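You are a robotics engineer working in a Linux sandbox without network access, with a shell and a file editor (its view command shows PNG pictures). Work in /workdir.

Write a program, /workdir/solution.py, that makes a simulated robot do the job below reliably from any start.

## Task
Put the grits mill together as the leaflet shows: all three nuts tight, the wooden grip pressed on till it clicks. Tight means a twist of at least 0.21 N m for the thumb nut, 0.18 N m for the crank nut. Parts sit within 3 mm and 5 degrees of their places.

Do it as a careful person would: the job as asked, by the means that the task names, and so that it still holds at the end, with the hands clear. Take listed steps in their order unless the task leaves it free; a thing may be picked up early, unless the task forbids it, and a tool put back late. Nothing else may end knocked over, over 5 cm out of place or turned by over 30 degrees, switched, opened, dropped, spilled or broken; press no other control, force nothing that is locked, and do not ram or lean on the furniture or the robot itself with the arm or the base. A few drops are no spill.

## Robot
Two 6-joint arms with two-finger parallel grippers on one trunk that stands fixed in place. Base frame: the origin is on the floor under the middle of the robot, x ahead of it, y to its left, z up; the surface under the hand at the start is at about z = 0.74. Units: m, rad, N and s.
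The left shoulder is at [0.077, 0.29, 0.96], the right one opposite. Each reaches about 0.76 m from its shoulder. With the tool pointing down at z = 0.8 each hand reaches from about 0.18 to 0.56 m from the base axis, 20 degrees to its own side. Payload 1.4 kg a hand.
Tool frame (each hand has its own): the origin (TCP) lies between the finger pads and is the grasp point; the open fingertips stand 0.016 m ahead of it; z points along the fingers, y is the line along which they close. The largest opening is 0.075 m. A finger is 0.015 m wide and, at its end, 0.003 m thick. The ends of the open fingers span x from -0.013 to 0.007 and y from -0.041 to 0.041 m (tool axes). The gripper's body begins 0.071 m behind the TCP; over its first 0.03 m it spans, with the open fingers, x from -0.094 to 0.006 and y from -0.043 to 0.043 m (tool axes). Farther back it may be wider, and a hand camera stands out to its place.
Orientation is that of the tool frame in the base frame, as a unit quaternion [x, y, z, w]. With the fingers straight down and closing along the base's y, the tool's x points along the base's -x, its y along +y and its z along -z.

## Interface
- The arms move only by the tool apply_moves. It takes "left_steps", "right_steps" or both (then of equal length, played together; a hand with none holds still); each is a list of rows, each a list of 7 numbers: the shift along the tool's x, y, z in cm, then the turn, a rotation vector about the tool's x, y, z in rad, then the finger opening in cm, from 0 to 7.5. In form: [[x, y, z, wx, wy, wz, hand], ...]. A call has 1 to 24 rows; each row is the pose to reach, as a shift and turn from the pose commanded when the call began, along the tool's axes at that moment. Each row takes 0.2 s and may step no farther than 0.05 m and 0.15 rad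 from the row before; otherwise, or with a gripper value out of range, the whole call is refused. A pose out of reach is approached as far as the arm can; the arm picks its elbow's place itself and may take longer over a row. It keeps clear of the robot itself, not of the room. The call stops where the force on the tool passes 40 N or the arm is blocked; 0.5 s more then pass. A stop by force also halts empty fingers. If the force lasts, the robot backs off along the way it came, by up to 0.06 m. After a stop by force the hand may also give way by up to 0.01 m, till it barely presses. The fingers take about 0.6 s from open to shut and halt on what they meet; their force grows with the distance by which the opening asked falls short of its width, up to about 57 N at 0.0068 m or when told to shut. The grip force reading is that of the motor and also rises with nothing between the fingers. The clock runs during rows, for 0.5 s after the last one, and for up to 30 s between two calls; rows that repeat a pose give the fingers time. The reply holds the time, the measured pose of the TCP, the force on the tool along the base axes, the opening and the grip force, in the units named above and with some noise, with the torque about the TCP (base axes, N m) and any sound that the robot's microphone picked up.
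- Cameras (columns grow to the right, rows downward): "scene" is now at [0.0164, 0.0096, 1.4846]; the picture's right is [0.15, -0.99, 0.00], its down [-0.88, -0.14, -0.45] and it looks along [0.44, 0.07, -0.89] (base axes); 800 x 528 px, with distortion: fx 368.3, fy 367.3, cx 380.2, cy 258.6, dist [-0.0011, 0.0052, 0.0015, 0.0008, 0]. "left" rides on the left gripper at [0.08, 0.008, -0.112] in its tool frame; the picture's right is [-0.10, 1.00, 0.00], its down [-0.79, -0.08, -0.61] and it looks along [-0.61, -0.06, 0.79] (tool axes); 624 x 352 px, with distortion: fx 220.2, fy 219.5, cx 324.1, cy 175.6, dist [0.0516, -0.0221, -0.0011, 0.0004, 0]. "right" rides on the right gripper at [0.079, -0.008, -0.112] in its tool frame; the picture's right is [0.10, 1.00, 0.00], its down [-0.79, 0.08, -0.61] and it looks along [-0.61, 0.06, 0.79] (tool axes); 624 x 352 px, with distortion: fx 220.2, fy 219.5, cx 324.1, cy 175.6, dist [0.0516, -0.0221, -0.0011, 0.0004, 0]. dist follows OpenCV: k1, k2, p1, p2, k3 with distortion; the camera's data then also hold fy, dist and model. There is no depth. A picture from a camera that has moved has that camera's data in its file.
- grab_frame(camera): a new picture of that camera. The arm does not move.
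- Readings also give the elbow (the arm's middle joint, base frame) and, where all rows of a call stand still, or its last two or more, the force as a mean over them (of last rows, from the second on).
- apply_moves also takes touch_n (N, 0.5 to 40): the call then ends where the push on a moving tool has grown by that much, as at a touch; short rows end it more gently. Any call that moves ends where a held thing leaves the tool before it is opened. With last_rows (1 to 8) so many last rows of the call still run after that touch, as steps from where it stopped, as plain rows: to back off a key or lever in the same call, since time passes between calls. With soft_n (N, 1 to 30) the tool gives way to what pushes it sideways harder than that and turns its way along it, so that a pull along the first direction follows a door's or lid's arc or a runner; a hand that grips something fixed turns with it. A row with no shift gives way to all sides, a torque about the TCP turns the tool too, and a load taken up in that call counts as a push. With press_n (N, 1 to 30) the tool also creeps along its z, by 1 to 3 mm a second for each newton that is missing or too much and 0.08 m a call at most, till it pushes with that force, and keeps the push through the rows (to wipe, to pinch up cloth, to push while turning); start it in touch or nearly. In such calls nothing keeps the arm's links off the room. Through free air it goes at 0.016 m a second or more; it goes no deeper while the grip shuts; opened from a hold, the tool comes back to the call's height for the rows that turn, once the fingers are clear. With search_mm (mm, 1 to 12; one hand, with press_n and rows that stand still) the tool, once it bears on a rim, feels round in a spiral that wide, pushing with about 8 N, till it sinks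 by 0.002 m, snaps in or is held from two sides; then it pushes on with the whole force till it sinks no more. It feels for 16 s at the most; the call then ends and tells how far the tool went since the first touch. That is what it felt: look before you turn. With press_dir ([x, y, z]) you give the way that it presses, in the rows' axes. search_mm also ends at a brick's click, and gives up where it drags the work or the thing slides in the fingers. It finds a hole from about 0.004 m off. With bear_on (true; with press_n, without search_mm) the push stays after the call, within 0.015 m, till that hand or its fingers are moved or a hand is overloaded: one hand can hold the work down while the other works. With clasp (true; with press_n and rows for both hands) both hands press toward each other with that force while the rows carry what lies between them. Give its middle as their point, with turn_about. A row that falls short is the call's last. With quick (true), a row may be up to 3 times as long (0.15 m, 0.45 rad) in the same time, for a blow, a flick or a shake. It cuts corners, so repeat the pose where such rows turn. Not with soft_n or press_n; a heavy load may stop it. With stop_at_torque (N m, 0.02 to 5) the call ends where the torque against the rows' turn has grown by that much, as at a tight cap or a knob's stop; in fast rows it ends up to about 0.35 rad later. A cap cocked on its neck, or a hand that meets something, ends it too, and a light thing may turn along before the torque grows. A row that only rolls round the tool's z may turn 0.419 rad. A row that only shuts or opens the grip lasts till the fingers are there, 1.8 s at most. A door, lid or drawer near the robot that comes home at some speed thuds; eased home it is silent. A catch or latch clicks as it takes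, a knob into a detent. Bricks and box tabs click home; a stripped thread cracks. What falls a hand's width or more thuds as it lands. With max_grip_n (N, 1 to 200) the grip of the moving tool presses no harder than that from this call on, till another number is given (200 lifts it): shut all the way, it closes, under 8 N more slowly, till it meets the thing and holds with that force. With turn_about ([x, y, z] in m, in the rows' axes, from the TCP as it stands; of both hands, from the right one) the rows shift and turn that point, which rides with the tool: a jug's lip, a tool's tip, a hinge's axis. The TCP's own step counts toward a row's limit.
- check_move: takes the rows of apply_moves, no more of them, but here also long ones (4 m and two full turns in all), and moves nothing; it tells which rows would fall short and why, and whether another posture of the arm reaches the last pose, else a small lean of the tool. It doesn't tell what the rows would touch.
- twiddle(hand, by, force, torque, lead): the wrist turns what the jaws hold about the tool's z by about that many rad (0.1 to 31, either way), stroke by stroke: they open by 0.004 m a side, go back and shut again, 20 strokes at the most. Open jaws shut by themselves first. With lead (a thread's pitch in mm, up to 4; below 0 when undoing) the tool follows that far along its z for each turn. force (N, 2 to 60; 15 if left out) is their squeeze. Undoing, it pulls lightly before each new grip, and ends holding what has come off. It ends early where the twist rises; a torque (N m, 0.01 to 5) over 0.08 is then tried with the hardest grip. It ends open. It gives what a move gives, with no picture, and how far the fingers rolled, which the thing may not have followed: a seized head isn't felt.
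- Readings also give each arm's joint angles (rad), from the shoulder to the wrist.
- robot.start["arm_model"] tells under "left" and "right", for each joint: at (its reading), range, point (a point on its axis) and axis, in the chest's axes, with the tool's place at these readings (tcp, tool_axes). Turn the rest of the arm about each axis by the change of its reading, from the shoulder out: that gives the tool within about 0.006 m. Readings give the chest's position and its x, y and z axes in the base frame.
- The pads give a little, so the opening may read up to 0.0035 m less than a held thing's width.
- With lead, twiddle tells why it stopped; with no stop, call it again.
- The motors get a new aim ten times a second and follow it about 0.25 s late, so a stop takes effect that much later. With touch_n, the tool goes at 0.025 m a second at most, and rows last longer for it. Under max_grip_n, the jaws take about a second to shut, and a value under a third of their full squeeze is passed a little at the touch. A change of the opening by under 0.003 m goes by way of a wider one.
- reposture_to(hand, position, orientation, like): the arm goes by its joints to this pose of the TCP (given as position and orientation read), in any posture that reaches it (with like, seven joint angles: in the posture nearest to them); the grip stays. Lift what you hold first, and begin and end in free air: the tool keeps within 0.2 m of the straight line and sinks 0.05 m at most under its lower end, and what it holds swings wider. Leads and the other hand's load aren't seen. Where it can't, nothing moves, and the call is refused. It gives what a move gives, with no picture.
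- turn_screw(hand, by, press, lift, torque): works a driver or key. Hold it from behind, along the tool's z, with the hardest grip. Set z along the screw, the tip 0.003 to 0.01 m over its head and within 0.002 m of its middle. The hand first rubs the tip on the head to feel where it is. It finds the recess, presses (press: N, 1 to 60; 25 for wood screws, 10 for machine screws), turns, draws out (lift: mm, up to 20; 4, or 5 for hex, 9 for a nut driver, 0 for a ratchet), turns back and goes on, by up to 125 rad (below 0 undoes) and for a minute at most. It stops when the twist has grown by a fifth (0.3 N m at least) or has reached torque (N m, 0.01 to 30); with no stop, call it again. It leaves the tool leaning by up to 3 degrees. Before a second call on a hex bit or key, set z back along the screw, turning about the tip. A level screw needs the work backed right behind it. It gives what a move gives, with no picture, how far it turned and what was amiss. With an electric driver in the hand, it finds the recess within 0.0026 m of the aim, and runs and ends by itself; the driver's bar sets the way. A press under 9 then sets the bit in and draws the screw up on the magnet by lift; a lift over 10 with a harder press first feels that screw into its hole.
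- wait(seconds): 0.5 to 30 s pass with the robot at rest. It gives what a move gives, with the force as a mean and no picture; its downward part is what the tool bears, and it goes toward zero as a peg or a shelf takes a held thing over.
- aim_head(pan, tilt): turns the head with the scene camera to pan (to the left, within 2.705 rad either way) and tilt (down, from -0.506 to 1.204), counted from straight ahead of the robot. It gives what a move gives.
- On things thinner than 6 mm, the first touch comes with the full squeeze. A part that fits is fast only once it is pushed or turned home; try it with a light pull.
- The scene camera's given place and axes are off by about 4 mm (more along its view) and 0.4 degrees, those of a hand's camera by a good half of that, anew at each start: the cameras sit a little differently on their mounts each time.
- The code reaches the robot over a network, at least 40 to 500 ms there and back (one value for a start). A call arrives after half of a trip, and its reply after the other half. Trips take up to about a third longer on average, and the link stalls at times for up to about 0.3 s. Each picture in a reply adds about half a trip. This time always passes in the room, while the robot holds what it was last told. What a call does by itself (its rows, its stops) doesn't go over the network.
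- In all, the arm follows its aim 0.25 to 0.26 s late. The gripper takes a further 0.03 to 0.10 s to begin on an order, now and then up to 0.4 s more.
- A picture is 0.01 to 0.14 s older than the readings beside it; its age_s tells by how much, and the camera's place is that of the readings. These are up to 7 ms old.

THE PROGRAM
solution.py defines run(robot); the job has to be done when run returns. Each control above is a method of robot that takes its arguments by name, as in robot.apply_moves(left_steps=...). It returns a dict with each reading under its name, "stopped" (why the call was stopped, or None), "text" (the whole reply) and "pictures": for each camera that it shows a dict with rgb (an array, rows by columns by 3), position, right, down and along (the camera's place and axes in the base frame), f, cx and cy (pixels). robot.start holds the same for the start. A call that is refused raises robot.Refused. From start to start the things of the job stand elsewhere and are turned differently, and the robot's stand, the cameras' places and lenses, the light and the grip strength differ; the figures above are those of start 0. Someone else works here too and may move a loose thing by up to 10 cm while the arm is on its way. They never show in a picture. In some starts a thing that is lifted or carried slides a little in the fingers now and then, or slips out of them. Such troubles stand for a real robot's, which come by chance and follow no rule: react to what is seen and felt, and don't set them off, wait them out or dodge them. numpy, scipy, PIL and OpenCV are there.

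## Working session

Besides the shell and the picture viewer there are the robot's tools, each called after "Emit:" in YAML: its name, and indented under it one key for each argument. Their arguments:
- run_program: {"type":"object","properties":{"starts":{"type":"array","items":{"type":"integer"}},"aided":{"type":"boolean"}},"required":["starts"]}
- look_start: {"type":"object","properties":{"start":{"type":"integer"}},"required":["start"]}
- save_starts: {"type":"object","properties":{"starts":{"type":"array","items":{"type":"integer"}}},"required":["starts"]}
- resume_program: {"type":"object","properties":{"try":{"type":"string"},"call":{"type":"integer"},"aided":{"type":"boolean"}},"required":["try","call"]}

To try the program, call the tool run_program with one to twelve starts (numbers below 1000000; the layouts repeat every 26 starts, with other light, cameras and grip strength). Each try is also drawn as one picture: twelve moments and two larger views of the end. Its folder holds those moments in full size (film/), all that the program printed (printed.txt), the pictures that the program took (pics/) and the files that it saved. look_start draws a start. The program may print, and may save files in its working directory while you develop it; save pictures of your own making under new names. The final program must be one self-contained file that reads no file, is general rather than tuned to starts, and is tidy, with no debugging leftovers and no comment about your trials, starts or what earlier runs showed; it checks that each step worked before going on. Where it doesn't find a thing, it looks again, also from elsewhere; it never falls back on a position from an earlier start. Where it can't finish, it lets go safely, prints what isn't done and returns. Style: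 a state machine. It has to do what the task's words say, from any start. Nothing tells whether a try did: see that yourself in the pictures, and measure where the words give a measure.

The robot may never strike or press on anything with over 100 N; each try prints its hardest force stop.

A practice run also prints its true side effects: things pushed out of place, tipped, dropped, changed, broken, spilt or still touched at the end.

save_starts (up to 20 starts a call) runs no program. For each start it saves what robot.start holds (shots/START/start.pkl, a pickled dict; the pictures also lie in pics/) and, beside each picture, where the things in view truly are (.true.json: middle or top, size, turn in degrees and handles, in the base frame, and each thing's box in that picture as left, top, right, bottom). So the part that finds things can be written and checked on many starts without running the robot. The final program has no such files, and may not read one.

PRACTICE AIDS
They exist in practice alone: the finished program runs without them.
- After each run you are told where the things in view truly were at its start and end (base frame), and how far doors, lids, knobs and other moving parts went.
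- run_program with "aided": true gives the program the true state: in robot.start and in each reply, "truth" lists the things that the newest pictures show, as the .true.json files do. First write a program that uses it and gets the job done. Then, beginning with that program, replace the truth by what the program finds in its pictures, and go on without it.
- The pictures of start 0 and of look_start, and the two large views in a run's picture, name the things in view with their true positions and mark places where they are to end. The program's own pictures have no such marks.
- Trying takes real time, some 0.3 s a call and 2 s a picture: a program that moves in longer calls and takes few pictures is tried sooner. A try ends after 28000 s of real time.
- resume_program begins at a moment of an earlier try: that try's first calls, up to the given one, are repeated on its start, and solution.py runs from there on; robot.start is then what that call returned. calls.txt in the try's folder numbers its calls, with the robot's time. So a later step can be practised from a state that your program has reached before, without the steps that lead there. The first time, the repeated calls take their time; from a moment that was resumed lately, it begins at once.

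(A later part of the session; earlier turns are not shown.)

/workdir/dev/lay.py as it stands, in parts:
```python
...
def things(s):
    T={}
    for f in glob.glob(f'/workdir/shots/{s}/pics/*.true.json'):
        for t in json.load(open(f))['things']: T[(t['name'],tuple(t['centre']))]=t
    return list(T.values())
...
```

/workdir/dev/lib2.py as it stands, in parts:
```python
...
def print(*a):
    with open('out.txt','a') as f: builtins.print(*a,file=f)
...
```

```bash
cd /workdir/dev; cat src/45_eyes.py src/50_arm.py
```

```text
# ---------------------------------------------------------------------------- finding things

Guess = namedtuple("Guess", "score pose spread doubt")
FLAT = (0.012, 0.012, 0.0007, 0.003, 0.003, 0.2)
UNEVEN = (0.012, 0.012, 0.002, 0.2, 0.2, 0.2)
FINGERS = ["finger+", "finger-"]
PLAIN_ENOUGH = 0.85
BORNE_OUT = 0.35


class Eyes:
    """Takes pictures and brings the world into line with them."""

    def __init__(self, world):
        self.world, self.link, self.whites = world, world.link, {}

    def take_picture(self, camera):
        """A new picture, with the robot's hands masked."""
        world, estimate = self.world, self.world.estimate
        view = View(f"{camera} camera", self.link.picture(camera))
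        if camera == "scene":
            estimate.put("head", None, view.given, [0.0003] * 3 + [0.001] * 3)
            view.hide_behind([(SHAPES["stand"], self.seen(view, None))])
        else:
            self.link.joints[camera] = inverse(camera, view.given @ inv(world.mounts[camera]))
            hand, half = f"{camera} hand", self.link.reading[f"{camera}_grip_width"] / 2
            estimate.put(hand, camera, np.eye(4), [0.0006] * 3 + [0.003] * 3)
            for name, way in zip(FINGERS, (1, -1)):
                estimate.put(name, hand, shift(y=way * half), [0.0003] * 3 + [0] * 3)
            view.hide_behind([(SHAPES["palm"], inv(estimate.frame[view.camera]))])
        for side in set(SIDES) - {camera}:
            balls = hand_balls(0.05)
            view.hide_balls(apply(self.seen(view, side), balls[:, :3]), balls[:, 3])
        view.white = self.whites.get(view.camera, self.whites.get("scene camera", view.white))
        return view

    def seen(self, view, name):
        """A thing's pose in the camera's frame."""
        return inv(self.world.pose(view.camera)) @ self.world.pose(name)

    def in_view(self, view, names):
        return [name for name in names
                if view.shows(apply(self.seen(view, name), shape_of(name).points[::7])).any()]

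    def masked(self, view, names):
        """The same picture, less what the named things cover."""
        view = copy.copy(view)
        items = [(shape_of(name), self.seen(view, name)) for name in self.in_view(view, names)]
        if items:
            view.hide_behind(items)
        return view

    def balance_white(self, view, points):
        """Take the brightest of some points on the boards or the table as white."""
        points = apply(inv(self.world.pose(view.camera)), points)
        tones = view.sample(view.tones, view.project(points[view.shows(points)]))
        if len(tones) > 200:
            bright = tones[np.argsort(tones[:, 2])[int(0.7 * len(tones)):int(0.92 * len(tones))]]
            view.white = self.whites[view.camera] = np.median(bright, axis=0)
            view.colour_maps.clear()

    def find_table(self, view):
        points = apply(inv(self.world.pose(view.camera)), at_height(GRID, TABLE))
        wood = view.sample(view.likeness("wood"), view.project(points)) * view.shows(points)
        cells = cv2.morphologyEx((cv2.blur(wood, (3, 3)) > 0.4).astype(np.uint8), cv2.MORPH_OPEN,
                                 np.ones((3, 3)))
        _, labels, stats, _ = cv2.connectedComponentsWithStats(cells)
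        cells *= (stats[:, cv2.CC_STAT_AREA] > 1500)[labels]
        if cells.mean() < 0.15:
            raise Setback("the table is not to be seen")
        self.world.table = Table(cv2.morphologyEx(cells, cv2.MORPH_CLOSE, np.ones((1, 45)),
                                                  borderValue=0) | cells)

    @staticmethod
    def scores(estimate, view, names):
        """How well the edges and colours of a picture bear out each thing; None if it hardly shows."""
        scores = {}
        for name, outline in zip(names, estimate.outlines(view, names)):
            borne, total = view.support(outline)
            scores[name] = borne / (total + 2) if total > 5 else None
        return scores

    def colour_spots(self, view, name, near):
        """The places on the table with the most of a thing's colour."""
        world, shape = self.world, shape_of(name)
        points = apply(inv(world.pose(view.camera)),
                       at_height(GRID, TABLE + 0.005 + min(shape.centre[2], 0.025)))
        like = view.sample(view.likeness(shape.colour), view.project(points))
        inset = np.maximum(world.table.inset(GRID), world.table.inset(GRID + (0.05, 0)))
        like *= view.shows(points) & (inset > -0.02)
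        coarse = max(1, int(shape.radius / CELL / 12))
        like = cv2.blur(like, (coarse, coarse))[::coarse, ::coarse]
        spots, size = GRID[::coarse, ::coarse], 0.55 * max(shape.radius, 0.012) / CELL / coarse
        blob = sum(weight * cv2.GaussianBlur(like, (0, 0), blur, borderType=cv2.BORDER_CONSTANT)
                   for weight, blur in ((1, size), (-0.7, 2 * size)))
        peaks = (blob > 0.02) & (blob == cv2.dilate(blob, np.ones((9, 9))))
        peaks &= self.is_open(name, spots, near)
        return spots[peaks][np.argsort(-blob[peaks])[:5]]

    def is_open(self, name, spots, near):
        """Whether a thing may be at each spot: close enough, and not where another one is."""
        world, possible = self.world, np.ones(spots.shape[:-1], bool)
        if near is not None:
            possible &= norm(spots - near[:2], axis=-1) < 0.16
        for other in world.things:
            rivals = kind_of(name) == kind_of(other) or (name in LEAFLET and other in LEAFLET)
            if other != name and rivals and other not in world.held.values():
                room = max(shape_of(other).radius * (0.3 if other == "crank" else 0.55), 0.015)
                possible &= norm(spots - world.middle(other)[:2], axis=-1) > room
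        return possible

    def ways_to_lie(self, name, spot):
        """The turns in which a thing may lie at a spot, each with its spread and doubt."""
        part, downhill = part_of(name), self.world.downhill(name, spot, 0.01)
        leans = [0] + [0.35 * part.leans, 0.8 * part.leans] * bool(part.leans and downhill.any())
        for rest, lean in product(part.rests, leans):
            leaning = from_twist(np.r_[0, 0, 0, lean * np.cross((0, 0, 1), downhill)])
            period = part.period or 2 * PI * (abs(np.sin(rest)) > 0.1)
            for yaw in around(max(1, round(period / (0.26 if part.period else 0.52))), period):
                yield (leaning @ turn_z(yaw) @ turn_x(rest), UNEVEN if lean else FLAT,
                       0.02 * bool(lean) + 0.01 * lean + 0.06 * bool(rest) + 0.001 * rest)

    def rough_guess(self, view, name, spot, turn, spread, doubt):
        world, shape = self.world, shape_of(name)
        camera = world.pose(view.camera)
        pose = world.resting(name, turn, spot)
        middle = apply(inv(camera) @ pose, shape.centre)
        reach = min(int((0.4 * shape.radius + 0.008) * view.focal[0] / norm(middle)), 90) + 1
        offset, score = view.best_shift(shape, inv(camera) @ pose, reach)
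        ray = camera[:3, :3] @ view.ray(view.project(middle) + offset)
        for _ in range(2):
            drop = apply(pose, shape.centre)[2] - camera[2, 3]
            pose = world.resting(name, turn, camera[:3, 3] + ray * drop / min(ray[2], -0.1))
        return Guess(score * view.fullness(shape, inv(camera) @ pose) - doubt, pose, spread, doubt)

    def refined(self, view, name, guess):
        trial, shape = Estimate(), shape_of(name)
        trial.put(view.camera, None, self.world.pose(view.camera), [0.001] * 3 + [0.004] * 3)
        put_thing(trial, name, None, guess.pose, guess.spread)
        size = shape.radius / norm((guess.pose - trial.pose(view.camera))[:3, 3]) * view.focal[0]
        trial.fit(view, [name], [width for width in COARSE if width < max(size / 6, 2)] + [0.7])
        pose = trial.pose(name)
        seen = inv(trial.pose(view.camera)) @ pose
        score = (1.3 * (self.scores(trial, view, [name])[name] or 0)
                 + 0.7 * view.colour_match(shape, seen, 0)[0, 0])
        return guess._replace(score=score * view.fullness(shape, seen) - guess.doubt, pose=pose)

    def recognise(self, view, name, near=None, likely=()):
        """Look for a thing, at its likely poses and wherever its colour shows."""
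        world = self.world
        view = self.masked(view, [other for other in world.things
                                  if other not in [name, *BOARDS]])
        guesses = []
        for spot in self.colour_spots(view, name, near):
            rough = [self.rough_guess(view, name, spot, *way)
                     for way in self.ways_to_lie(name, spot)]
            rough.sort(key=lambda guess: -guess.score)
            best_of_kind = {guess.doubt: guess for guess in reversed(rough[3:])}
            guesses += rough[:3] + list(best_of_kind.values())
        top = max([guess.score for guess in guesses], default=0)
        guesses = [guess for guess in guesses if guess.score > top - 0.3]
        guesses += [Guess(0, pose, spread, 0) for pose, spread in likely]
        guesses = [self.refined(view, name, guess) for guess in guesses]
        best = max(guesses, key=lambda guess: guess.score, default=None)
        self.last = sorted(guesses, key=lambda guess: -guess.score)
        if best is None or best.score < PLAIN_ENOUGH:
            return False
        pose = best.pose
        if best.spread is FLAT:
            pose = world.resting(name, levelled(pose) if tilt_of(pose) < 0.1 else pose)
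        world.put(name, None, pose, best.spread)
        world.estimate.fit(view, [name], FINE[1:])
        return True

    def fit(self, view, names, widths=COARSE):
        """Fit those of the named things that the picture bears out; gives their scores."""
        world = self.world
        view = self.masked(view, [name for name in world.things if name not in names + BOARDS])
        names, doubtful = self.in_view(view, names), {}
        while names:
            trial = world.estimate.fork()
            trial.fit(view, names, widths)
            scores = self.scores(trial, view, names)
            poor = {name: score for name, score in scores.items()
                    if score is not None and score < BORNE_OUT}
            if not poor:
                world.estimate = trial
                return scores | doubtful
            doubtful |= poor
            names = [name for name in names if name not in poor]
        return doubtful

    def look(self, camera, also=()):
        """Take a picture with a hand and place it by the boards, the mill and the fingers."""
        world = self.world
        view = self.take_picture(camera)
        names = [name for name in world.things
                 if name in [*BOARDS, *world.mill, world.held.get(camera), *also]] + FINGERS
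        if view.camera not in self.whites:
            world.estimate.fit(view, FINGERS, COARSE[2:])
            world.estimate.shift_onto(self.masked(view, FINGERS), "base", 45)
        view.scores = self.fit(view, names, COARSE[2 * (view.camera in self.whites):])
        if view.camera not in self.whites:
            self.balance_white(view, np.vstack([apply(world.pose(name), shape_of(name).cloud(0.01))
                                                for name in BOARDS]))
        return self.masked(view, FINGERS)
# ---------------------------------------------------------------------------- moving an arm

STIFFNESS = np.array([80, 80, 80, 10, 10, 10.0])
SHOULDER_LIFT = np.array([0, -1.0, 0, 0, 0, 0])
PAD = np.array([-0.0015, 0, 0.007])     # the point between the fingers that takes a part


def eased(count):
    """Shares of a way for about count full steps, with a soft start and end."""
    steps = np.r_[0.5, np.ones(max(int(count), 0)), 0.6, 0.25]
    return np.cumsum(steps) / steps.sum()


class Arm:
    """One arm. Poses are true ones, and the commands lead the joints by their friction."""

    def __init__(self, side, world):
        self.side, self.world, self.link = side, world, world.link
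        self.aim, self.adrift = forward(side, self.joints)[0], True
        self.opening, self.load = 0.05, 0.0
        spot = shoulder(side) + (0.115, 0.11 * SIDES[side], 0.08)
        self.rest = inverse(side, pointing_down(spot, bearing(side, spot), 0.25))

    @property
    def joints(self):
        return self.link.joints[self.side]

    @property
    def pose(self):
        return self.world.pose(f"{self.side} hand")

    @property
    def held(self):
        return self.world.held.get(self.side)

    @property
    def grasp(self):
        """The tool's pose in the frame of the part that it holds."""
        return inv(self.world.estimate.frame[self.held])

    def reads(self, what):
        return np.asarray(self.link.reading[f"{self.side}_{what}"])

    def solve(self, poses):
        """The joint readings at which the tool truly has these poses."""
        estimate = self.world.estimate
        foot, hand = (inv(estimate.frame[f"{self.side} {node}"]) for node in ("foot", "hand"))
        return inverse(self.side, foot @ poses @ hand) - estimate.joint_errors[self.side]

    def lead(self, joints, way, force):
        """How far the command must lie from the joints to move them one way and exert a force."""
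        far = (UPPER_ARM * np.sin(joints[1]) - 0.35
               + FOREARM * np.sin(joints[1] + joints[2] - ELBOW_BEND))
        up = np.array([0.004, 0.018 + 0.045 * far, 0.010, 0.011, 0.011, 0.011])
        down = np.array([0.004, 0.022 + 0.083 * far, 0.018, 0.011, 0.011, 0.011])
        rates = point_rates(self.side, joints, apply(forward(self.side, joints)[0], PAD))
        torque = (np.asarray(force) + (0, 0, self.load)) @ rates
        return (up - down) / 2 + way * (up + down) / 2 + torque / STIFFNESS

    def send(self, commands, **options):
        """Command poses as they are read; tells whether a stop on torque ended the move."""
        rows = [self.aim]
        for command in commands:
            last = rows[-1]
            step = to_twist(inv(last) @ command)
            count = int(max(norm(step[:3]) / 0.048, norm(step[3:]) / 0.145)) + 1
            rows += [last @ from_twist(step * (k + 1) / count) for k in range(count)]
        for first in range(1, len(rows), 21):
            batch = rows[first:first + 21]
            twists = [to_twist(inv(self.aim) @ row) for row in batch]
            options[f"{self.side}_steps"] = [
                np.r_[100 * twist[:3], twist[3:], 100 * self.opening].tolist() for twist in twists]
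            reply = self.link.call("apply_moves", **options)
            self.aim = batch[-1]
            trouble = reply["stopped"] or ("out of reach" in reply["text"] and "out of reach")
            if trouble:
                self.aim = forward(self.side, self.joints + self.lead(self.joints, 0, 0))[0]
                self.adrift = True
                if "stop_at_torque" in options and "torque" in trouble:
                    return True
                raise Setback(f"the {self.side} arm stopped: {trouble}")
        return False

    def play(self, postures, force=0.0, **options):
        """Go through joint postures, one to a row."""
        if slack(np.array(postures)).min() < min(0, slack(self.joints) - 0.03):
            raise Setback(f"the {self.side} arm does not reach that far")
        last, way, commands = self.joints, np.zeros(6), []
        for joints in postures:
            moves = np.abs(joints - last) > 0.0015
            way, last = np.where(moves, np.sign(joints - last), way), np.where(moves, joints, last)
            commands.append(forward(self.side, joints + self.lead(joints, way, force))[0])
        return self.send(commands + commands[-1:], **options)

    def slide(self, pose, speed=0.015, force=0.0):
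        """Go straight to a pose, by about speed metres a row."""
        start = self.pose
        twist = to_twist(inv(start) @ pose)
        shares = eased(max(norm(twist[:3]) / speed, norm(twist[3:]) / 0.1))
        self.play(self.solve(np.array([start @ from_twist(twist * k) for k in shares])), force)

    def relax(self):
        self.play([self.joints])

    def nudge(self, point, offset):
        """Move a point that rides with the tool a little sideways, by the wrist alone."""
        rates = point_rates(self.side, self.joints, point)[:2, 3:5]
        step = np.linalg.solve(rates.T @ rates + 0.001 * np.eye(2), rates.T @ offset)
        self.play([self.joints + np.r_[0, 0, 0, step - run_up, 0]
                   for run_up in (0.016, 0.016, 0.008, 0)])

    def set_fingers(self, opening):
        self.opening = opening
        self.send([self.aim] * 2)

    def balls(self):
        """The room that the hand and its load take up."""
        balls = hand_balls(round(max(self.opening, float(self.reads("grip_width"))), 3))
        if self.held:
            points = apply(inv(self.grasp), shape_of(self.held).cloud(0.01))
            balls = np.vstack([balls, at_height(points, 0.002)])
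        return balls

    def travel(self, goal):
        """Go to a joint posture, over whatever is in the way."""
        if self.adrift:
            self.link.call("reposture_to", hand=self.side, position=self.aim[:3, 3].tolist(),
                           orientation=Rotation.from_matrix(self.aim[:3, :3]).as_quat().tolist(),
                           like=self.reads("joint angles").tolist())
            self.adrift = False
        estimate, obstacles, balls = self.world.estimate, self.world.obstacles(), self.balls()
        foot, errors = estimate.frame[f"{self.side} foot"], estimate.joint_errors[self.side]
        best, widest = None, -np.inf
        for first, second in sorted(product((0, 0.12, 0.25, 0.4, 0.6, 0.85), repeat=2), key=sum):
            corners = np.array([self.joints, self.joints + first * SHOULDER_LIFT,
                                goal + second * SHOULDER_LIFT, goal])
            tools = np.array([foot @ forward(self.side, joints + errors)[0]
                              for joints in self.along(corners, 0.05)])
            gaps = obstacles.gaps(tools, balls).min(1)
            from_ends = [gaps[end] - 0.002 + 0.2 * norm(tools[:, :3, 3] - tools[end, :3, 3], axis=1)
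                         for end in (0, -1)]
            spare = (gaps - np.minimum(np.minimum(*from_ends), 0.025)).min()
            if spare > widest:
                best, widest = corners, spare
            if spare >= 0:
                break
        self.play(self.along(best, 0.1))
        estimate.loosen(self.side, (0.001, 0.0015, 0.0015, 0.002, 0.002, 0.002))

    @staticmethod
    def along(corners, pace):
        lengths = norm(np.diff(corners, axis=0) * (1.2, 1.4, 1, 0.7, 0.8, 0.8), axis=1) + 1e-6
        marks = np.r_[0, np.cumsum(lengths)]
        stops = eased(marks[-1] / pace) * marks[-1]
        return np.array([np.interp(stops, marks, column) for column in corners.T]).T

    def go(self, pose):
        self.travel(self.solve(pose))

    def park(self):
        if np.abs(self.joints - self.rest).max() > 0.1:
            self.travel(self.rest)

    def viewpoint(self, point, distance, aside=0.0):
        """A free pose with the fingers aimed at a point, and how awkward it is."""
        choices = np.array(list(product(np.linspace(-1.8, 1.8, 13), np.linspace(-0.3, 1.1, 8),
                                        (0, 0.04, 0.08))))
        poses = np.array([pointing_down(point, bearing(self.side, point) + yaw, pitch)
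                          @ shift(z=-distance - more) for yaw, pitch, more in choices])
        cost = np.abs(choices - (aside, 0.1, 0)) @ (0.4, 1, 10)
        cost[slack(self.solve(poses)) < 0.08] = np.inf
        obstacles = self.world.obstacles()
        for index in np.argsort(cost)[:np.isfinite(cost).sum()]:
            if obstacles.gaps(poses[index], self.balls()).min() > 0.02:
                return poses[index], cost[index]
        return None, np.inf
```

```bash
cd /workdir/dev; ls; ls ../runs | tail -30; nproc; free -g
```

```text
ba.py
build.sh
c1.py
c2.py
core.py
data.py
dims.json
dump.py
geo.py
ims.py
kin.py
lay.py
lib0.py
lib1.py
lib2.py
mont.py
o.sh
plot.py
pr1.py
pr2.py
pr3.py
pr4.py
pr5.py
pr6.py
src
t1.py
t10.py
t11.py
t12.py
t13.py
t14.py
t15.py
t16.py
t2.py
t3.py
t4.py
t5.py
t6.py
t7.py
t8.py
t9.py
truthlib.py
vis.py
005_start0
005_start22
005_start25
006_start0
007_start11
007_start17
007_start19
008_start19
009_start0
010_start0
011_start0
012_start0
013_start0
014_start108
014_start112
014_start116
014_start120
014_start124
014_start125
015_start106
015_start109
015_start110
015_start114
015_start115
015_start116
015_start119
015_start120
015_start122
015_start125
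016_start0
2
               total        used        free      shared  buff/cache   available
Mem:               3           0           3           0           0           3
Swap:              0           0           0
```

```bash
cd /workdir; ls; cat dev/lay.py dev/data.py dev/truthlib.py dev/t15.py dev/o.sh
```

```text
dev
p
pics
runs
shots
solution.py
start0
v
import json,glob,cv2,numpy as np
def things(s):
    T={}
    for f in glob.glob(f'/workdir/shots/{s}/pics/*.true.json'):
        for t in json.load(open(f))['things']: T[(t['name'],tuple(t['centre']))]=t
    return list(T.values())
if __name__=='__main__':
    col={'grits mill base':(0,0,200),'meal pan':(150,150,150),'bed stone':(70,70,70),'mill spindle':(255,0,0),'runner stone':(120,170,210),'stone case':(0,180,0),'hopper':(0,110,230),'mill crank':(0,0,0),'thumb nut':(0,200,220),'crank nut':(200,0,200),'crank grip':(20,50,110),'white board':(210,210,210),'leaflet':(255,200,150)}
    W,H,k=330,190,220; out=np.full((H*6,W*5,3),255,np.uint8)
    for s in range(26):
        im=out[s//5*H:s//5*H+H,s%5*W:s%5*W+W]; P=lambda x,y:(int(W/2+15-y*k),int(H+5-x*k))
        for y in (.3,-.3): cv2.circle(im,P(.06,y),int(.48*k),(230,230,180),1)
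        cv2.line(im,P(.15,.7),P(.15,-.7),(0,0,0),1)
        for t in sorted(things(s),key=lambda t:-t['size'][0]):
            c=t['centre']; a=np.radians(t['yaw']); u=np.array([np.cos(a),np.sin(a)])*t['size'][0]/2; v=np.array([-np.sin(a),np.cos(a)])*t['size'][1]/2
            if t['name'] in('grits mill base','stone case','mill crank','white board','leaflet'): cv2.polylines(im,[np.array([P(*(c[:2]+i*u+j*v)) for i,j in((1,1),(1,-1),(-1,-1),(-1,1))])],True,col[t['name']],1,cv2.LINE_AA)
            else: cv2.circle(im,P(*c[:2]),max(2,int(t['size'][0]/2*k)),col.get(t['name'],(255,0,255)),-1,cv2.LINE_AA)
        cv2.putText(im,str(s),(3,16),0,.6,(0,0,0),1); cv2.rectangle(im,(0,0),(W,H),(0,0,0))
    cv2.imwrite('/workdir/v/a.png',out)
import sys,pickle,glob,time; sys.path[:0]=['/workdir/dev']
from core import *
import core, vis, lay
exec(open('/workdir/dev/truthlib.py').read())
np.set_printoptions(suppress=True,linewidth=200)
RUNS={int(f.split('start')[1].split('/')[0]):f for f in sorted(glob.glob('/workdir/runs/01[45]_*/log.pkl'))}
def load(n): return pickle.load(open(RUNS[n],'rb'))
class Replay:
    Refused=KeyError
    def __init__(s,log): s.start=log[0]['r']; s.log=log
    def grab_frame(s,camera): return dict(pictures={camera:s.e['pic']})
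def show(w,view,names,scale=1,crop=None,pad=14):
    im=cv2.resize(np.clip(view.image,0,255)[:,:,::-1],None,fx=scale,fy=scale,interpolation=cv2.INTER_CUBIC); im=(255*(np.clip(im,0,255)/255.)**0.75).astype(np.uint8)
    os_=w.estimate.outlines(view,names) if names else []
    for o in os_:
        for (u,v),c in zip((o.pixels+.5)*scale-.5,o.weights): cv2.circle(im,(int(u*4),int(v*4)),3,(0,255,0) if c==1 else (255,255,0),-1,cv2.LINE_AA,2)
    if crop in names and len(os_[names.index(crop)].pixels):
        uv=os_[names.index(crop)].pixels; lo=np.maximum((uv.min(0)-pad)*scale,0).astype(int); hi=((uv.max(0)+pad)*scale).astype(int); im=im[lo[1]:hi[1],lo[0]:hi[0]]
    return im
TNAMES={'grits mill base':'base','meal pan':'pan','bed stone':'bed stone','mill spindle':'spindle','runner stone':'runner stone','stone case':'case','hopper':'hopper','mill crank':'crank','thumb nut':'thumb nut','crank nut':'crank nut','crank grip':'grip','white board':'board'}
def true_things(truth):
    out={}
    for t in truth:
        k=TNAMES.get(t['name'])
        if not k: continue
        n=k
        if k in('board','thumb nut'): n=k+(' 2' if k+' 1' in out else ' 1')
        c=np.array(t['centre'],float); T=shift(*c)@turn_z(np.radians(t['yaw']))@shift(*-SHAPES[k].centre)
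        if t['tilt']==0: T[2,3]=t['foot_top_z'][0]
        out[n]=(T,t)
    return out
from data import *
ORDER=["board 1","board 2","base","case","runner stone","hopper","pan","bed stone","crank","thumb nut 1","thumb nut 2","grip","crank nut"]
def err(w,n,tt):
    c=w.middle(n); k,(T,t)=min(((k,v) for k,v in tt.items() if kind_of(k)==kind_of(n)),key=lambda kv:norm(c-kv[1][1]['centre']),default=(0,(0,0)))
    if not k: return None
    d=(c-t['centre'])*1000
    if 'board' in n: d[2]=0
    per=part_of(n).period
    return d,np.degrees(tilt_of(w.pose(n)))-t['tilt'],np.degrees(wrap(yaw_of(w.pose(n))-np.radians(t['yaw']),per)) if per else 0
import os; MODE=os.environ.get('M','scene')
def one(n):
    L=load(n); R=Replay(L); link=Link(R); w=World(link); ey=Eyes(w); R.e=L[1]; link.note(R.e['r']); tt=true_things(R.e['truth'])
    v=ey.take_picture('scene'); ey.balance_white(v,at_height(GRID[42:112:2,80:330:2].reshape(-1,2),TABLE)); v.edge_maps; ey.find_table(v)
    T=w.table; out=f'{n} {T.front:.2f} {T.left:.2f} {T.left-T.right:.2f} {T.back[:,0].min():.2f}'; t0=time.time()
    for name in ORDER:
        ok=ey.recognise(v,name); g=ey.last
        other=[x.score for x in g if norm((x.pose-g[0].pose)[:3]@np.r_[shape_of(name).centre,1])>.04]
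        out+=f' {name[:2]+name[-1]}:{g[0].score*100 if g else 0:.0f}'+(f'/{other[0]*100:.0f}' if other and name[-1]!='1' else '')
        if not ok: out+='MISS'; continue
        e=err(w,name,tt)
        if e and (12<norm(e[0])<(500 if 'board' in name else 2000) or abs(e[1])>6 or abs(e[2])>11): out+=f'[{norm(e[0]):.0f}mm {e[1]:.0f} {e[2]:.0f}]'
    cv2.imwrite(f'/workdir/p/scene{n}.png',show(w,v,w.things)); w.mill=['base']; ims=[]
    if MODE=='hand':
      out=f'{n}'
      for e in L[2:]:
        R.e=e; link.note(e['r']); w.estimate.loosen(e['h'],(0.001, 0.0015, 0.0015, 0.002, 0.002, 0.002)); v=ey.look(e['h']); name=e['tag']; sc=v.scores
        low={k:round(x,2) for k,x in sc.items() if x is not None and x<.4}
        if name=='base': out+=f' B{sc["base"]*100:.0f}'+(str(low) if low else ''); cv2.imwrite(f'/workdir/p/base{n}{e["h"]}.png',show(w,v,list(sc))); continue
        c=np.array(tt[name][1]['centre']); name=min((k for k in w.things if kind_of(k)==kind_of(name)),key=lambda k:norm(w.middle(k)-c),default=name)
        if name=='spindle': ok=ey.recognise(v,name,c,[(w.pose(b)@turn_z(a)@shift(*SOCKET),(.002,.002,.001,.02,.02,0)) for b in BOARDS for a in(0,PI)])
        else: ok=ey.recognise(v,name,c)
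        g=ey.last; other=[x.score for x in g if norm((x.pose-g[0].pose)[:3,2])>.4]
        out+=f' {name[:2]+name[-1]}:{g[0].score*100 if g else 0:.0f}'+(f'/{other[0]*100:.0f}' if other else '')+(str(low) if low else '')
        if not ok: out+='MISS'; continue
        d=err(w,name,tt); ims.append((f'{n} {name}',show(w,v,[name],3,name)))
        if norm(d[0])>12 or abs(d[0][2])>2 or abs(d[1])>2.5 or abs(d[2])>3: out+=f'[{norm(d[0]):.0f}mm z{d[0][2]:.0f} {d[1]:.0f} {d[2]:.0f}]'
    return (out+f' {time.time()-t0:.0f}s').replace('np.float64',''),ims
if __name__=='__main__':
    from multiprocessing import Pool
    cv2.setNumThreads(1)
    ns=[int(a) for a in sys.argv[1:]] or sorted(RUNS); r=Pool(2).map(one,ns); print('\n'.join(x[0] for x in r))
    pickle.dump([i for x in r for i in x[1]],open('/workdir/p/ims.pkl','wb'))
sed -e 's/  */ /g' -e 's/\. / /g' -e 's/\[ /[/g' -e 's/, /,/g' -e 's/0\./\./g' /workdir/runs/$1*/out.txt | cut -c1-${2:-400}
```

View /workdir/start0/pics/000_scene.png

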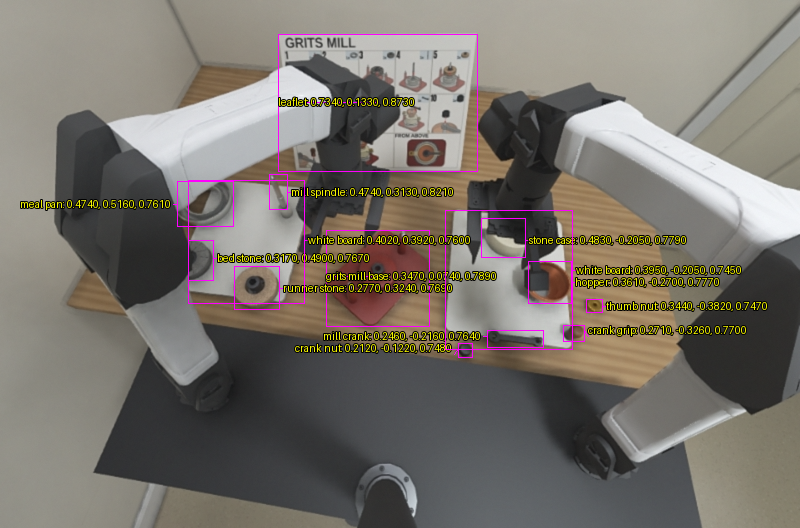

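```bash
cd /workdir/dev; python lay.py; cat pr2.py pr3.py pr4.py | cut -c1-260; python - <<'P'
import lay,numpy as np
for s in range(26):
    o=[]
    for t in lay.things(s):
        if t['name']=='grits mill base': o.insert(0,'base %.2f %.2f y%.0f'%(*t['centre'][:2],t['yaw']))
        elif t['name']=='mill spindle': o.append('sp %.2f %.2f'%tuple(t['centre'][:2]))
        elif t.get('tilt',0)>3 and t['name']!='leaflet': o.append('%s %d'%(t['name'],t['tilt']))
    print(s,'; '.join(o))
P
```

```text
def main(g):
    g.pic('scene'); L=Arm(g,'left'); R=Arm(g,'right'); tr={t['name']:t for t in g.tr[::-1]}; B=np.array(tr['grits mill base']['centre']); B[2]=0.74; by=np.radians(tr['grits mill base']['yaw'])
    foot=lambda n:np.r_[tr[n]['centre'][:2],tr[n]['foot_top_z'][0]]
    R.post(down([0.33,-0.3,0.95],0,0.3)); LP=down([0.3,0.24,0.93],-0.9,0.6); L.post(down([0.3,0.3,0.96],0,0.2)); L.go(LP,w=0.075,line=False); g.pic('scene','mid'); tr={t['name']:t for t in g.tr[::-1]}
    def pick(A,n,p,yaw,pitch,w,lift=0.13):
        T=down(p,yaw,pitch); A.go(up(T,0.15 if p[2]<0.82 else 0.08),w=w,line=False); A.go(up(T,0.04)); g.pic(A.h,'pre '+n); A.go(T,v=0.012); g.pic(A.h,'at '+n); A.grip(0); g.show(n,A.pose[:3,3]); A.go(up(T,lift)); g.pic(A.h,'held '+n); g.show(n,A.pose[:3,3])
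    def centre(A,n,c):
        for i in range(4):
            e=np.r_[c[:2]-g.t(n,c)['centre'][:2],0]
            if np.abs(e).max()<0.0005: break
            if np.linalg.norm(e)>0.004: A.go(sh(A.pose,e))
            else: A.nudge(e,'')
            g.show(n,A.pose[:3,3])
    def both(t): g.pic('right',t); g.pic('left',t)
    def let(A,n,w,d=0.08):
        A.load=0; A.joints([A.q],tag='relax'); A.grip(w); g.show(n,A.pose[:3,3]); A.go(up(A.pose,d)); both('done '+n); g.show(n,A.pose[:3,3])

    n='stone case'; p=foot(n); a=R.az(p); pick(R,n,p+[0,0,0.063],a,0.3,0.07,0.17); R.load=1.5
    a+=by-np.radians(g.t(n)['yaw']); T=down(B+[0,0,0.063+0.175],a,0.3); R.go(up(R.pose,0.99-R.pose[2,3])); R.go(T,line=False); centre(R,n,B); both('over case'); R.go(up(R.pose,-0.112),v=0.012,tag='down'); centre(R,n,B); both('hover case'); g.show(n)
    T=up(R.pose,-0.022); R.go(T,v=0.006,tag='sink'); g.show(n)
    for a in (0.03,-0.03,0): R.go(spin(T,B,a),tag='tw'); g.show(n)
    let(R,n,0.065,0.13)
    for k,t in enumerate([t for t in g.robot.grab_frame(camera='scene')['truth'] if t['name']=='thumb nut']):
        n='thumb nut'; p=np.r_[t['centre'][:2],t['foot_top_z'][0]]; P=B+rz(by)[:,0]*0.078*(1-2*k); pick(R,n,p+[0,0,0.020],R.az(p),0.35,0.045,0.16)
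        T=down(P+[0,0,0.020+0.101],R.az(P),0.35); R.go(up(T,0.09),line=False); centre(R,n,P); R.go(up(R.pose,-0.09)); centre(R,n,P); both('hover nut'); R.go(up(R.pose,-0.009),v=0.004,tag='sink'); g.show(n,P)
        T=up(R.pose,-0.001)
        for a in (0.3,0.6): R.go(spin(T,P,-a),push=2,tag='tw'); g.show(n,P)
        let(R,n,0.04,0.1); R.go(down([0.35,-0.1,0.95],0.9,0.5),line=False)
        T=down(P+[0,0,0.020+0.094],-0.5,0); L.go(up(T,0.08),w=0.04,line=False); L.go(sh(T,[0,-0.003,0]),v=0.012); both('twiddle')
        for i in range(3):
            r=g.call('twiddle',hand='left',by=12,force=15,torque=0.3,lead=1.25); print(r['t'],L.pose[:3,3],r['left_torque']); g.show(n,P)
            if 'twist' in r['text'] and g.t(n,P)['foot_top_z'][0]<0.83: break
        L.cmd=L.pose; L.w=0.04; L.go(up(L.pose,0.08)); L.post(down([0.3,0.3,0.96],0,0.2)); L.go(LP,w=0.075,line=False); g.show('stone case')
def main(g):
    g.pic('scene'); L=Arm(g,'left'); R=Arm(g,'right'); tr={t['name']:t for t in g.tr[::-1]}; B=np.array(tr['grits mill base']['centre']); B[2]=0.74; by=np.radians(tr['grits mill base']['yaw'])
    foot=lambda n:np.r_[tr[n]['centre'][:2],tr[n]['foot_top_z'][0]]
    R.post(down([0.33,-0.3,0.95],0,0.3)); LP=down([0.3,0.45,0.95],0.5,0.1); L.post(down([0.3,0.3,0.96],0,0.2));  tr={t['name']:t for t in g.tr[::-1]}
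    def pick(A,n,p,yaw,pitch,w,lift=0.13):
        T=down(p,yaw,pitch); A.go(up(T,0.15 if p[2]<0.82 else 0.08),w=w,line=False); A.go(up(T,0.04)); g.pic(A.h,'pre '+n); A.go(T,v=0.012); g.pic(A.h,'at '+n); A.grip(0); g.show(n,A.pose[:3,3]); A.go(up(T,lift)); g.pic(A.h,'held '+n); g.show(n,A.pose[:3,3])
    def centre(A,n,c):
        for i in range(4):
            e=np.r_[c[:2]-g.t(n,c)['centre'][:2],0]
            if np.abs(e).max()<0.0005: break
            if np.linalg.norm(e)>0.004: A.go(sh(A.pose,e))
            else: A.nudge(e,'')
            g.show(n,A.pose[:3,3])
    def both(t): g.pic('right',t); g.pic('left',t)
    def let(A,n,w,d=0.08):
        A.load=0; A.joints([A.q],tag='relax'); A.grip(w); g.show(n,A.pose[:3,3]); A.go(up(A.pose,d)); both('done '+n); g.show(n,A.pose[:3,3])


    def screw(A,n,P,z,yaw,N=22,S=1.4):
        T=down(P+[0,0,z],yaw,0); A.go(down(P+[0,0,z+0.07],yaw,0.2),w=0.04,line=False); A.go(up(T,0.02)); A.go(sh(T,[0,-0.003,0]),v=0.012); g.pic(A.h,'screw')
        A.grip(0,max_grip_n=30); A.joints([A.q]); T=down(A.pose[:3,3],yaw,0); c=T[:3,3].copy(); print('c',c)
        for i in range(N):
            A.grip(0.038); A.joints([ik(A.h,spin(T,c,a)) for a in np.arange(0 if i==0 else -S,S+.01,0.14)],tag='back'); A.grip(0)
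            A.joints([ik(A.h,spin(T,c,a)) for a in np.arange(S,-S-.01,-0.14)],push=2,tag='stroke',stop_at_torque=0.4); g.show(n,P); T=up(T,-0.0006)
            if g.r['stopped']: break
        for j in range(5):
            A.cmd=A.cmd@mk(rz(0.02)); A.rig.call('apply_moves',**{A.h+'_steps':[[0,0,0,0,0,0.02,0]]*3}); print('more',A.q,g.r[A.h+'_torque'],g.r[A.h+'_wrist_force']); g.show(n,P)
        A.grip(0.04,max_grip_n=200); A.cmd=A.pose; A.go(up(A.pose,0.03)); g.pic(A.h,'tight')
    screw(L,'thumb nut',B+rz(by)[:,0]*0.078,0.115,-0.6)
def main(g):
    g.pic('scene'); L=Arm(g,'left'); R=Arm(g,'right'); tr={t['name']:t for t in g.tr[::-1]}; B=np.array(tr['grits mill base']['centre']); B[2]=0.74; by=np.radians(tr['grits mill base']['yaw'])
    foot=lambda n:np.r_[tr[n]['centre'][:2],tr[n]['foot_top_z'][0]]
    R.post(down([0.33,-0.3,0.95],0,0.3)); LP=down([0.3,0.45,0.95],0.5,0.1); L.post(down([0.3,0.3,0.96],0,0.2));  tr={t['name']:t for t in g.tr[::-1]}
    def pick(A,n,p,yaw,pitch,w,lift=0.13):
        T=down(p,yaw,pitch); A.go(up(T,0.15 if p[2]<0.82 else 0.08),w=w,line=False); A.go(up(T,0.04)); g.pic(A.h,'pre '+n); A.go(T,v=0.012); g.pic(A.h,'at '+n); A.grip(0); g.show(n,A.pose[:3,3]); A.go(up(T,lift)); g.pic(A.h,'held '+n); g.show(n,A.pose[:3,3])
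    def centre(A,n,c):
        for i in range(4):
            e=np.r_[c[:2]-g.t(n,c)['centre'][:2],0]
            if np.abs(e).max()<0.0005: break
            if np.linalg.norm(e)>0.004: A.go(sh(A.pose,e))
            else: A.nudge(e,'')
            g.show(n,A.pose[:3,3])
    def both(t): g.pic('right',t); g.pic('left',t)
    def let(A,n,w,d=0.08):
        A.load=0; A.joints([A.q],tag='relax'); A.grip(w); g.show(n,A.pose[:3,3]); A.go(up(A.pose,d)); both('done '+n); g.show(n,A.pose[:3,3])



    RP=down([0.3,-0.4,0.95],-0.4,0.1)
    def raw(A,PW,**kw):
        Ds=[(inv(A.cmd)@T,w) for T,w in PW]; r=g.call('apply_moves',**{A.h+'_steps':[[float(x) for x in [*D[:3,3]*100,*rv(D),w*100]] for D,w in Ds]},**kw); A.cmd=A.pose if r['stopped'] else PW[-1][0]; A.w=PW[-1][1]
    def arc(A,T,c,a,b,n,w,push=0):
        qs=[ik(A.h,spin(T,c,x)) for x in np.linspace(a,b,n+1)]
        return [(fk(A.h,q+A.lead(q,np.clip((q-p)/0.004,-1,1),push)),w) for p,q in zip(qs,qs[1:])]
    def state(A,t,n,P): r=g.r; print(t,r['t'],A.pose[:3,3],'lag',((ik(A.h,A.cmd)-A.q)*1000).round(),'Mz',r[A.h+'_torque'][2],r[A.h+'_grip_width'],r[A.h+'_grip_force'],'|',g.t(n,P)['foot_top_z'][0],g.t(n,P)['yaw'],g.t('mill spindle') and g.t('mill spindle')['ya
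    def onto(A,P,z,yaw):
        T=down(P+[0,0,z],yaw,0); A.go(down(P+[0,0,z+0.06],yaw,0.3),w=0.04,line=False); A.go(up(T,0.012)); A.go(sh(T,[0,-0.003,0]),v=0.012); g.pic(A.h,'screw'); T=sh(T,[0,-0.004,0]); c=T[:3,3].copy(); return T@mk(None,(0.0015,0,0)),c
    def tighten(A,T,c,n,P,k=8):
        A.grip(0.038); A.go(spin(T,c,0.15)); A.go(T); A.grip(0)
        for j in range(k): p=arc(A,T,c,-0.04*j,-0.04*j-0.04,1,0); raw(A,p*3); state(A,'more',n,P)
        A.joints([A.q]); A.grip(0.04)
    def rundown(A,T,c,n,P,N,S=1.5):
        for i in range(N):
            y=g.t(n,P)['yaw']
            p=arc(A,T,c,-S if i else 0,S,8,0.038); raw(A,[(A.cmd,0.038)]+p+p[-1:]*2+[(p[-1][0],0)],quick=True)
            p=arc(A,T,c,S,-S,12,0,1); raw(A,p,quick=True); state(A,'stroke',n,P); T=up(T,-0.0006)
            if g.r['stopped'] or abs(g.r[A.h+'_torque'][2])>0.17: break
        return T
    def leave(A,P,z,yaw): A.go(up(A.pose,0.02)); g.pic(A.h,'tight'); A.go(down(P+[0,0,z+0.08],yaw,0.3)); A.go(LP if A is L else RP,w=0.075,line=False)
    n='thumb nut'; P=B+rz(by)[:,0]*0.078; T,c=onto(L,P,0.108,-0.6); tighten(L,T,c,n,P); leave(L,P,0.12,-0.6)
    P=B-rz(by)[:,0]*0.078; p=np.array([.344,-.382,.74]); pick(R,n,p+[0,0,0.020],R.az(p),0.35,0.045,0.2)
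    T=down(P+[0,0,0.020+0.101],R.az(P),0.35); R.go(up(T,0.09),line=False); centre(R,n,P); R.go(up(R.pose,-0.088)); centre(R,n,P+[0.002,0,0]); g.pic('right','hover nut'); R.go(up(R.pose,-0.007),v=0.004,tag='sink'); g.show(n,P)
    if g.t(n,P)['foot_top_z'][0]>0.8355: R.go(up(R.pose,0.005)); centre(R,n,P); R.go(up(R.pose,-0.007),v=0.004,tag='sink'); g.show(n,P)
    let(R,n,0.04,0.1); R.go(RP,line=False)
    T,c=onto(L,P,0.115,-0.7); T=rundown(L,T,c,n,P,15); tighten(L,T,c,n,P,4); leave(L,P,0.12,-0.7)
    n='hopper'; p=foot(n); a=R.az(p); pick(R,n,p+rz(a)@[0,0.042,0.060],a,0.35,0.02,0.18)
    a=R.az(B); T=down(B+rz(a)@[0,0.042,0.06+0.178],a,0.35); R.go(T,line=False); centre(R,n,B); g.pic('right','over hopper'); R.go(up(R.pose,-0.075),v=0.012); centre(R,n,B); g.pic('right','hover hopper'); R.go(up(R.pose,-0.018),v=0.006,tag='sink'); g.show(n); l
    n='mill crank'; hub=lambda:np.array(g.t(n)['centre'])-rz(np.radians(g.t(n)['yaw']))[:,0]*0.0405
    R.go(down([0.3,-0.25,0.95],-1,0.1),line=False); a=np.radians(tr[n]['yaw']); p=foot(n)+rz(a)@[-0.0405+0.02,0,0.0175]
    G=mk(ry(-0.0))@down([0,0,0],a,0); G=mk(rz(a)@rx(0)@ry(np.pi-0.3),p); R.go(up(G,0.05),w=0.03); g.pic('right','pre crank'); R.go(G,v=0.012); R.grip(0); R.go(up(G,0.19)); g.pic('right','held crank'); g.show(n)
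    a=R.az(B); T=down(B+rz(a)@[0.02,0,0.0175+0.168],a,0.3); R.go(up(T,0.03),line=False); R.go(T)
    for i in range(4):
        e=B-hub(); e[2]=0; print('hub',e.round(4))
        if np.linalg.norm(e)<0.0007: break
        R.go(sh(R.pose,e)) if np.linalg.norm(e)>0.004 else R.nudge(e,'')
    g.pic('right','hover crank'); T=up(R.pose,-0.016); R.go(T,v=0.005,tag='sink'); g.show(n); T=up(T,-0.005)
    for i in range(1,9):
        R.go(spin(T,B,0.12*i*(1 if i<5 else 0)-0.12*max(i-4,0)),tag='tw'); g.show(n); g.show('mill spindle')
        if g.t(n)['foot_top_z'][0]<0.889: break
    let(R,n,0.03,0.05)
    n='crank nut'; p=foot(n); R.go(down([0.3,-0.2,0.93],0.3,0),line=False); pick(R,n,p+[0,0,0.020],0.2,0.0,0.045,0.18)
    Q=np.array([0.24,-0.02,0.74]); T=down(Q+[0,0,0.021],0.3,0); R.go(up(T,0.15),line=False); R.go(T); let(R,n,0.04,0.15); R.go(RP,line=False); p=np.r_[g.t(n)['centre'][:2],0.74]
    L.go(down([0.25,0,0.96],-0.8,0),line=False); pick(L,n,p+[0,-0.003,0.020],-1.0,0.0,0.045,0.19)
    T=down(B+[0,0,0.02+0.168],-0.7,0); L.go(up(T,0.02),line=False); L.go(T); centre(L,n,B); g.pic('left','hover cap'); L.go(up(L.pose,-0.009),v=0.004,tag='sink'); g.show(n)
    T=down(L.pose[:3,3],-0.7,0); c=T[:3,3].copy(); T=rundown(L,T@mk(None,(0.0015,0,0)),c,n,B,12); L.grip(0.04); L.go(T); leave(L,B,0.17,-0.7); g.pic('scene','end')
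0 base 0.35 0.07 y-34; sp 0.47 0.31
1 base 0.47 -0.07 y162; sp 0.43 0.21
2 base 0.49 -0.01 y108; bed stone 11; sp 0.50 0.24; runner stone 10; stone case 11
3 base 0.53 0.12 y75; bed stone 12; sp 0.48 0.34
4 base 0.46 0.17 y3; bed stone 9; sp 0.49 0.33; crank grip 85
5 base 0.49 -0.00 y180; sp 0.54 0.28; mill crank 24
6 base 0.40 0.07 y-130; meal pan 8; sp 0.44 0.30; crank grip 86
7 base 0.54 0.07 y-29; bed stone 11; sp 0.54 0.30; runner stone 13; stone case 9
8 base 0.60 0.07 y-69; meal pan 8; sp 0.55 0.29; stone case 8; thumb nut 49
9 base 0.57 0.02 y-117; sp 0.57 0.26; mill crank 8
10 base 0.38 0.11 y139; meal pan 8; bed stone 7; sp 0.48 0.34; thumb nut 16
11 base 0.40 0.05 y-85; bed stone 11; sp 0.45 0.25; runner stone 13; mill crank 11
12 base 0.41 -0.04 y178; meal pan 7; bed stone 9; sp 0.54 0.19; thumb nut 90
13 base 0.45 0.14 y2; bed stone 10; sp 0.60 0.41; runner stone 11
14 base 0.39 0.07 y-177; bed stone 8; sp 0.58 0.26
15 base 0.40 0.16 y172; sp 0.56 0.37; runner stone 7; thumb nut 16; thumb nut 42
16 base 0.49 -0.06 y57; sp 0.45 0.17; crank nut 180
17 base 0.37 0.16 y-29; bed stone 8; sp 0.49 0.34
18 base 0.51 0.05 y155; meal pan 7; sp 0.52 0.22; thumb nut 48
19 base 0.54 0.02 y-17; bed stone 9; sp 0.50 0.24; mill crank 8
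20 base 0.39 0.13 y83; bed stone 11; sp 0.45 0.32; hopper 63; thumb nut 18
21 base 0.39 0.00 y-180; sp 0.46 0.22; runner stone 12; mill crank 25
22 base 0.48 0.11 y-58; sp 0.46 0.34
23 base 0.45 0.14 y-155; bed stone 11; sp 0.51 0.36
24 base 0.34 0.18 y147; meal pan 8; sp 0.51 0.42; runner stone 10; stone case 9
25 base 0.52 0.04 y94; sp 0.49 0.26
```

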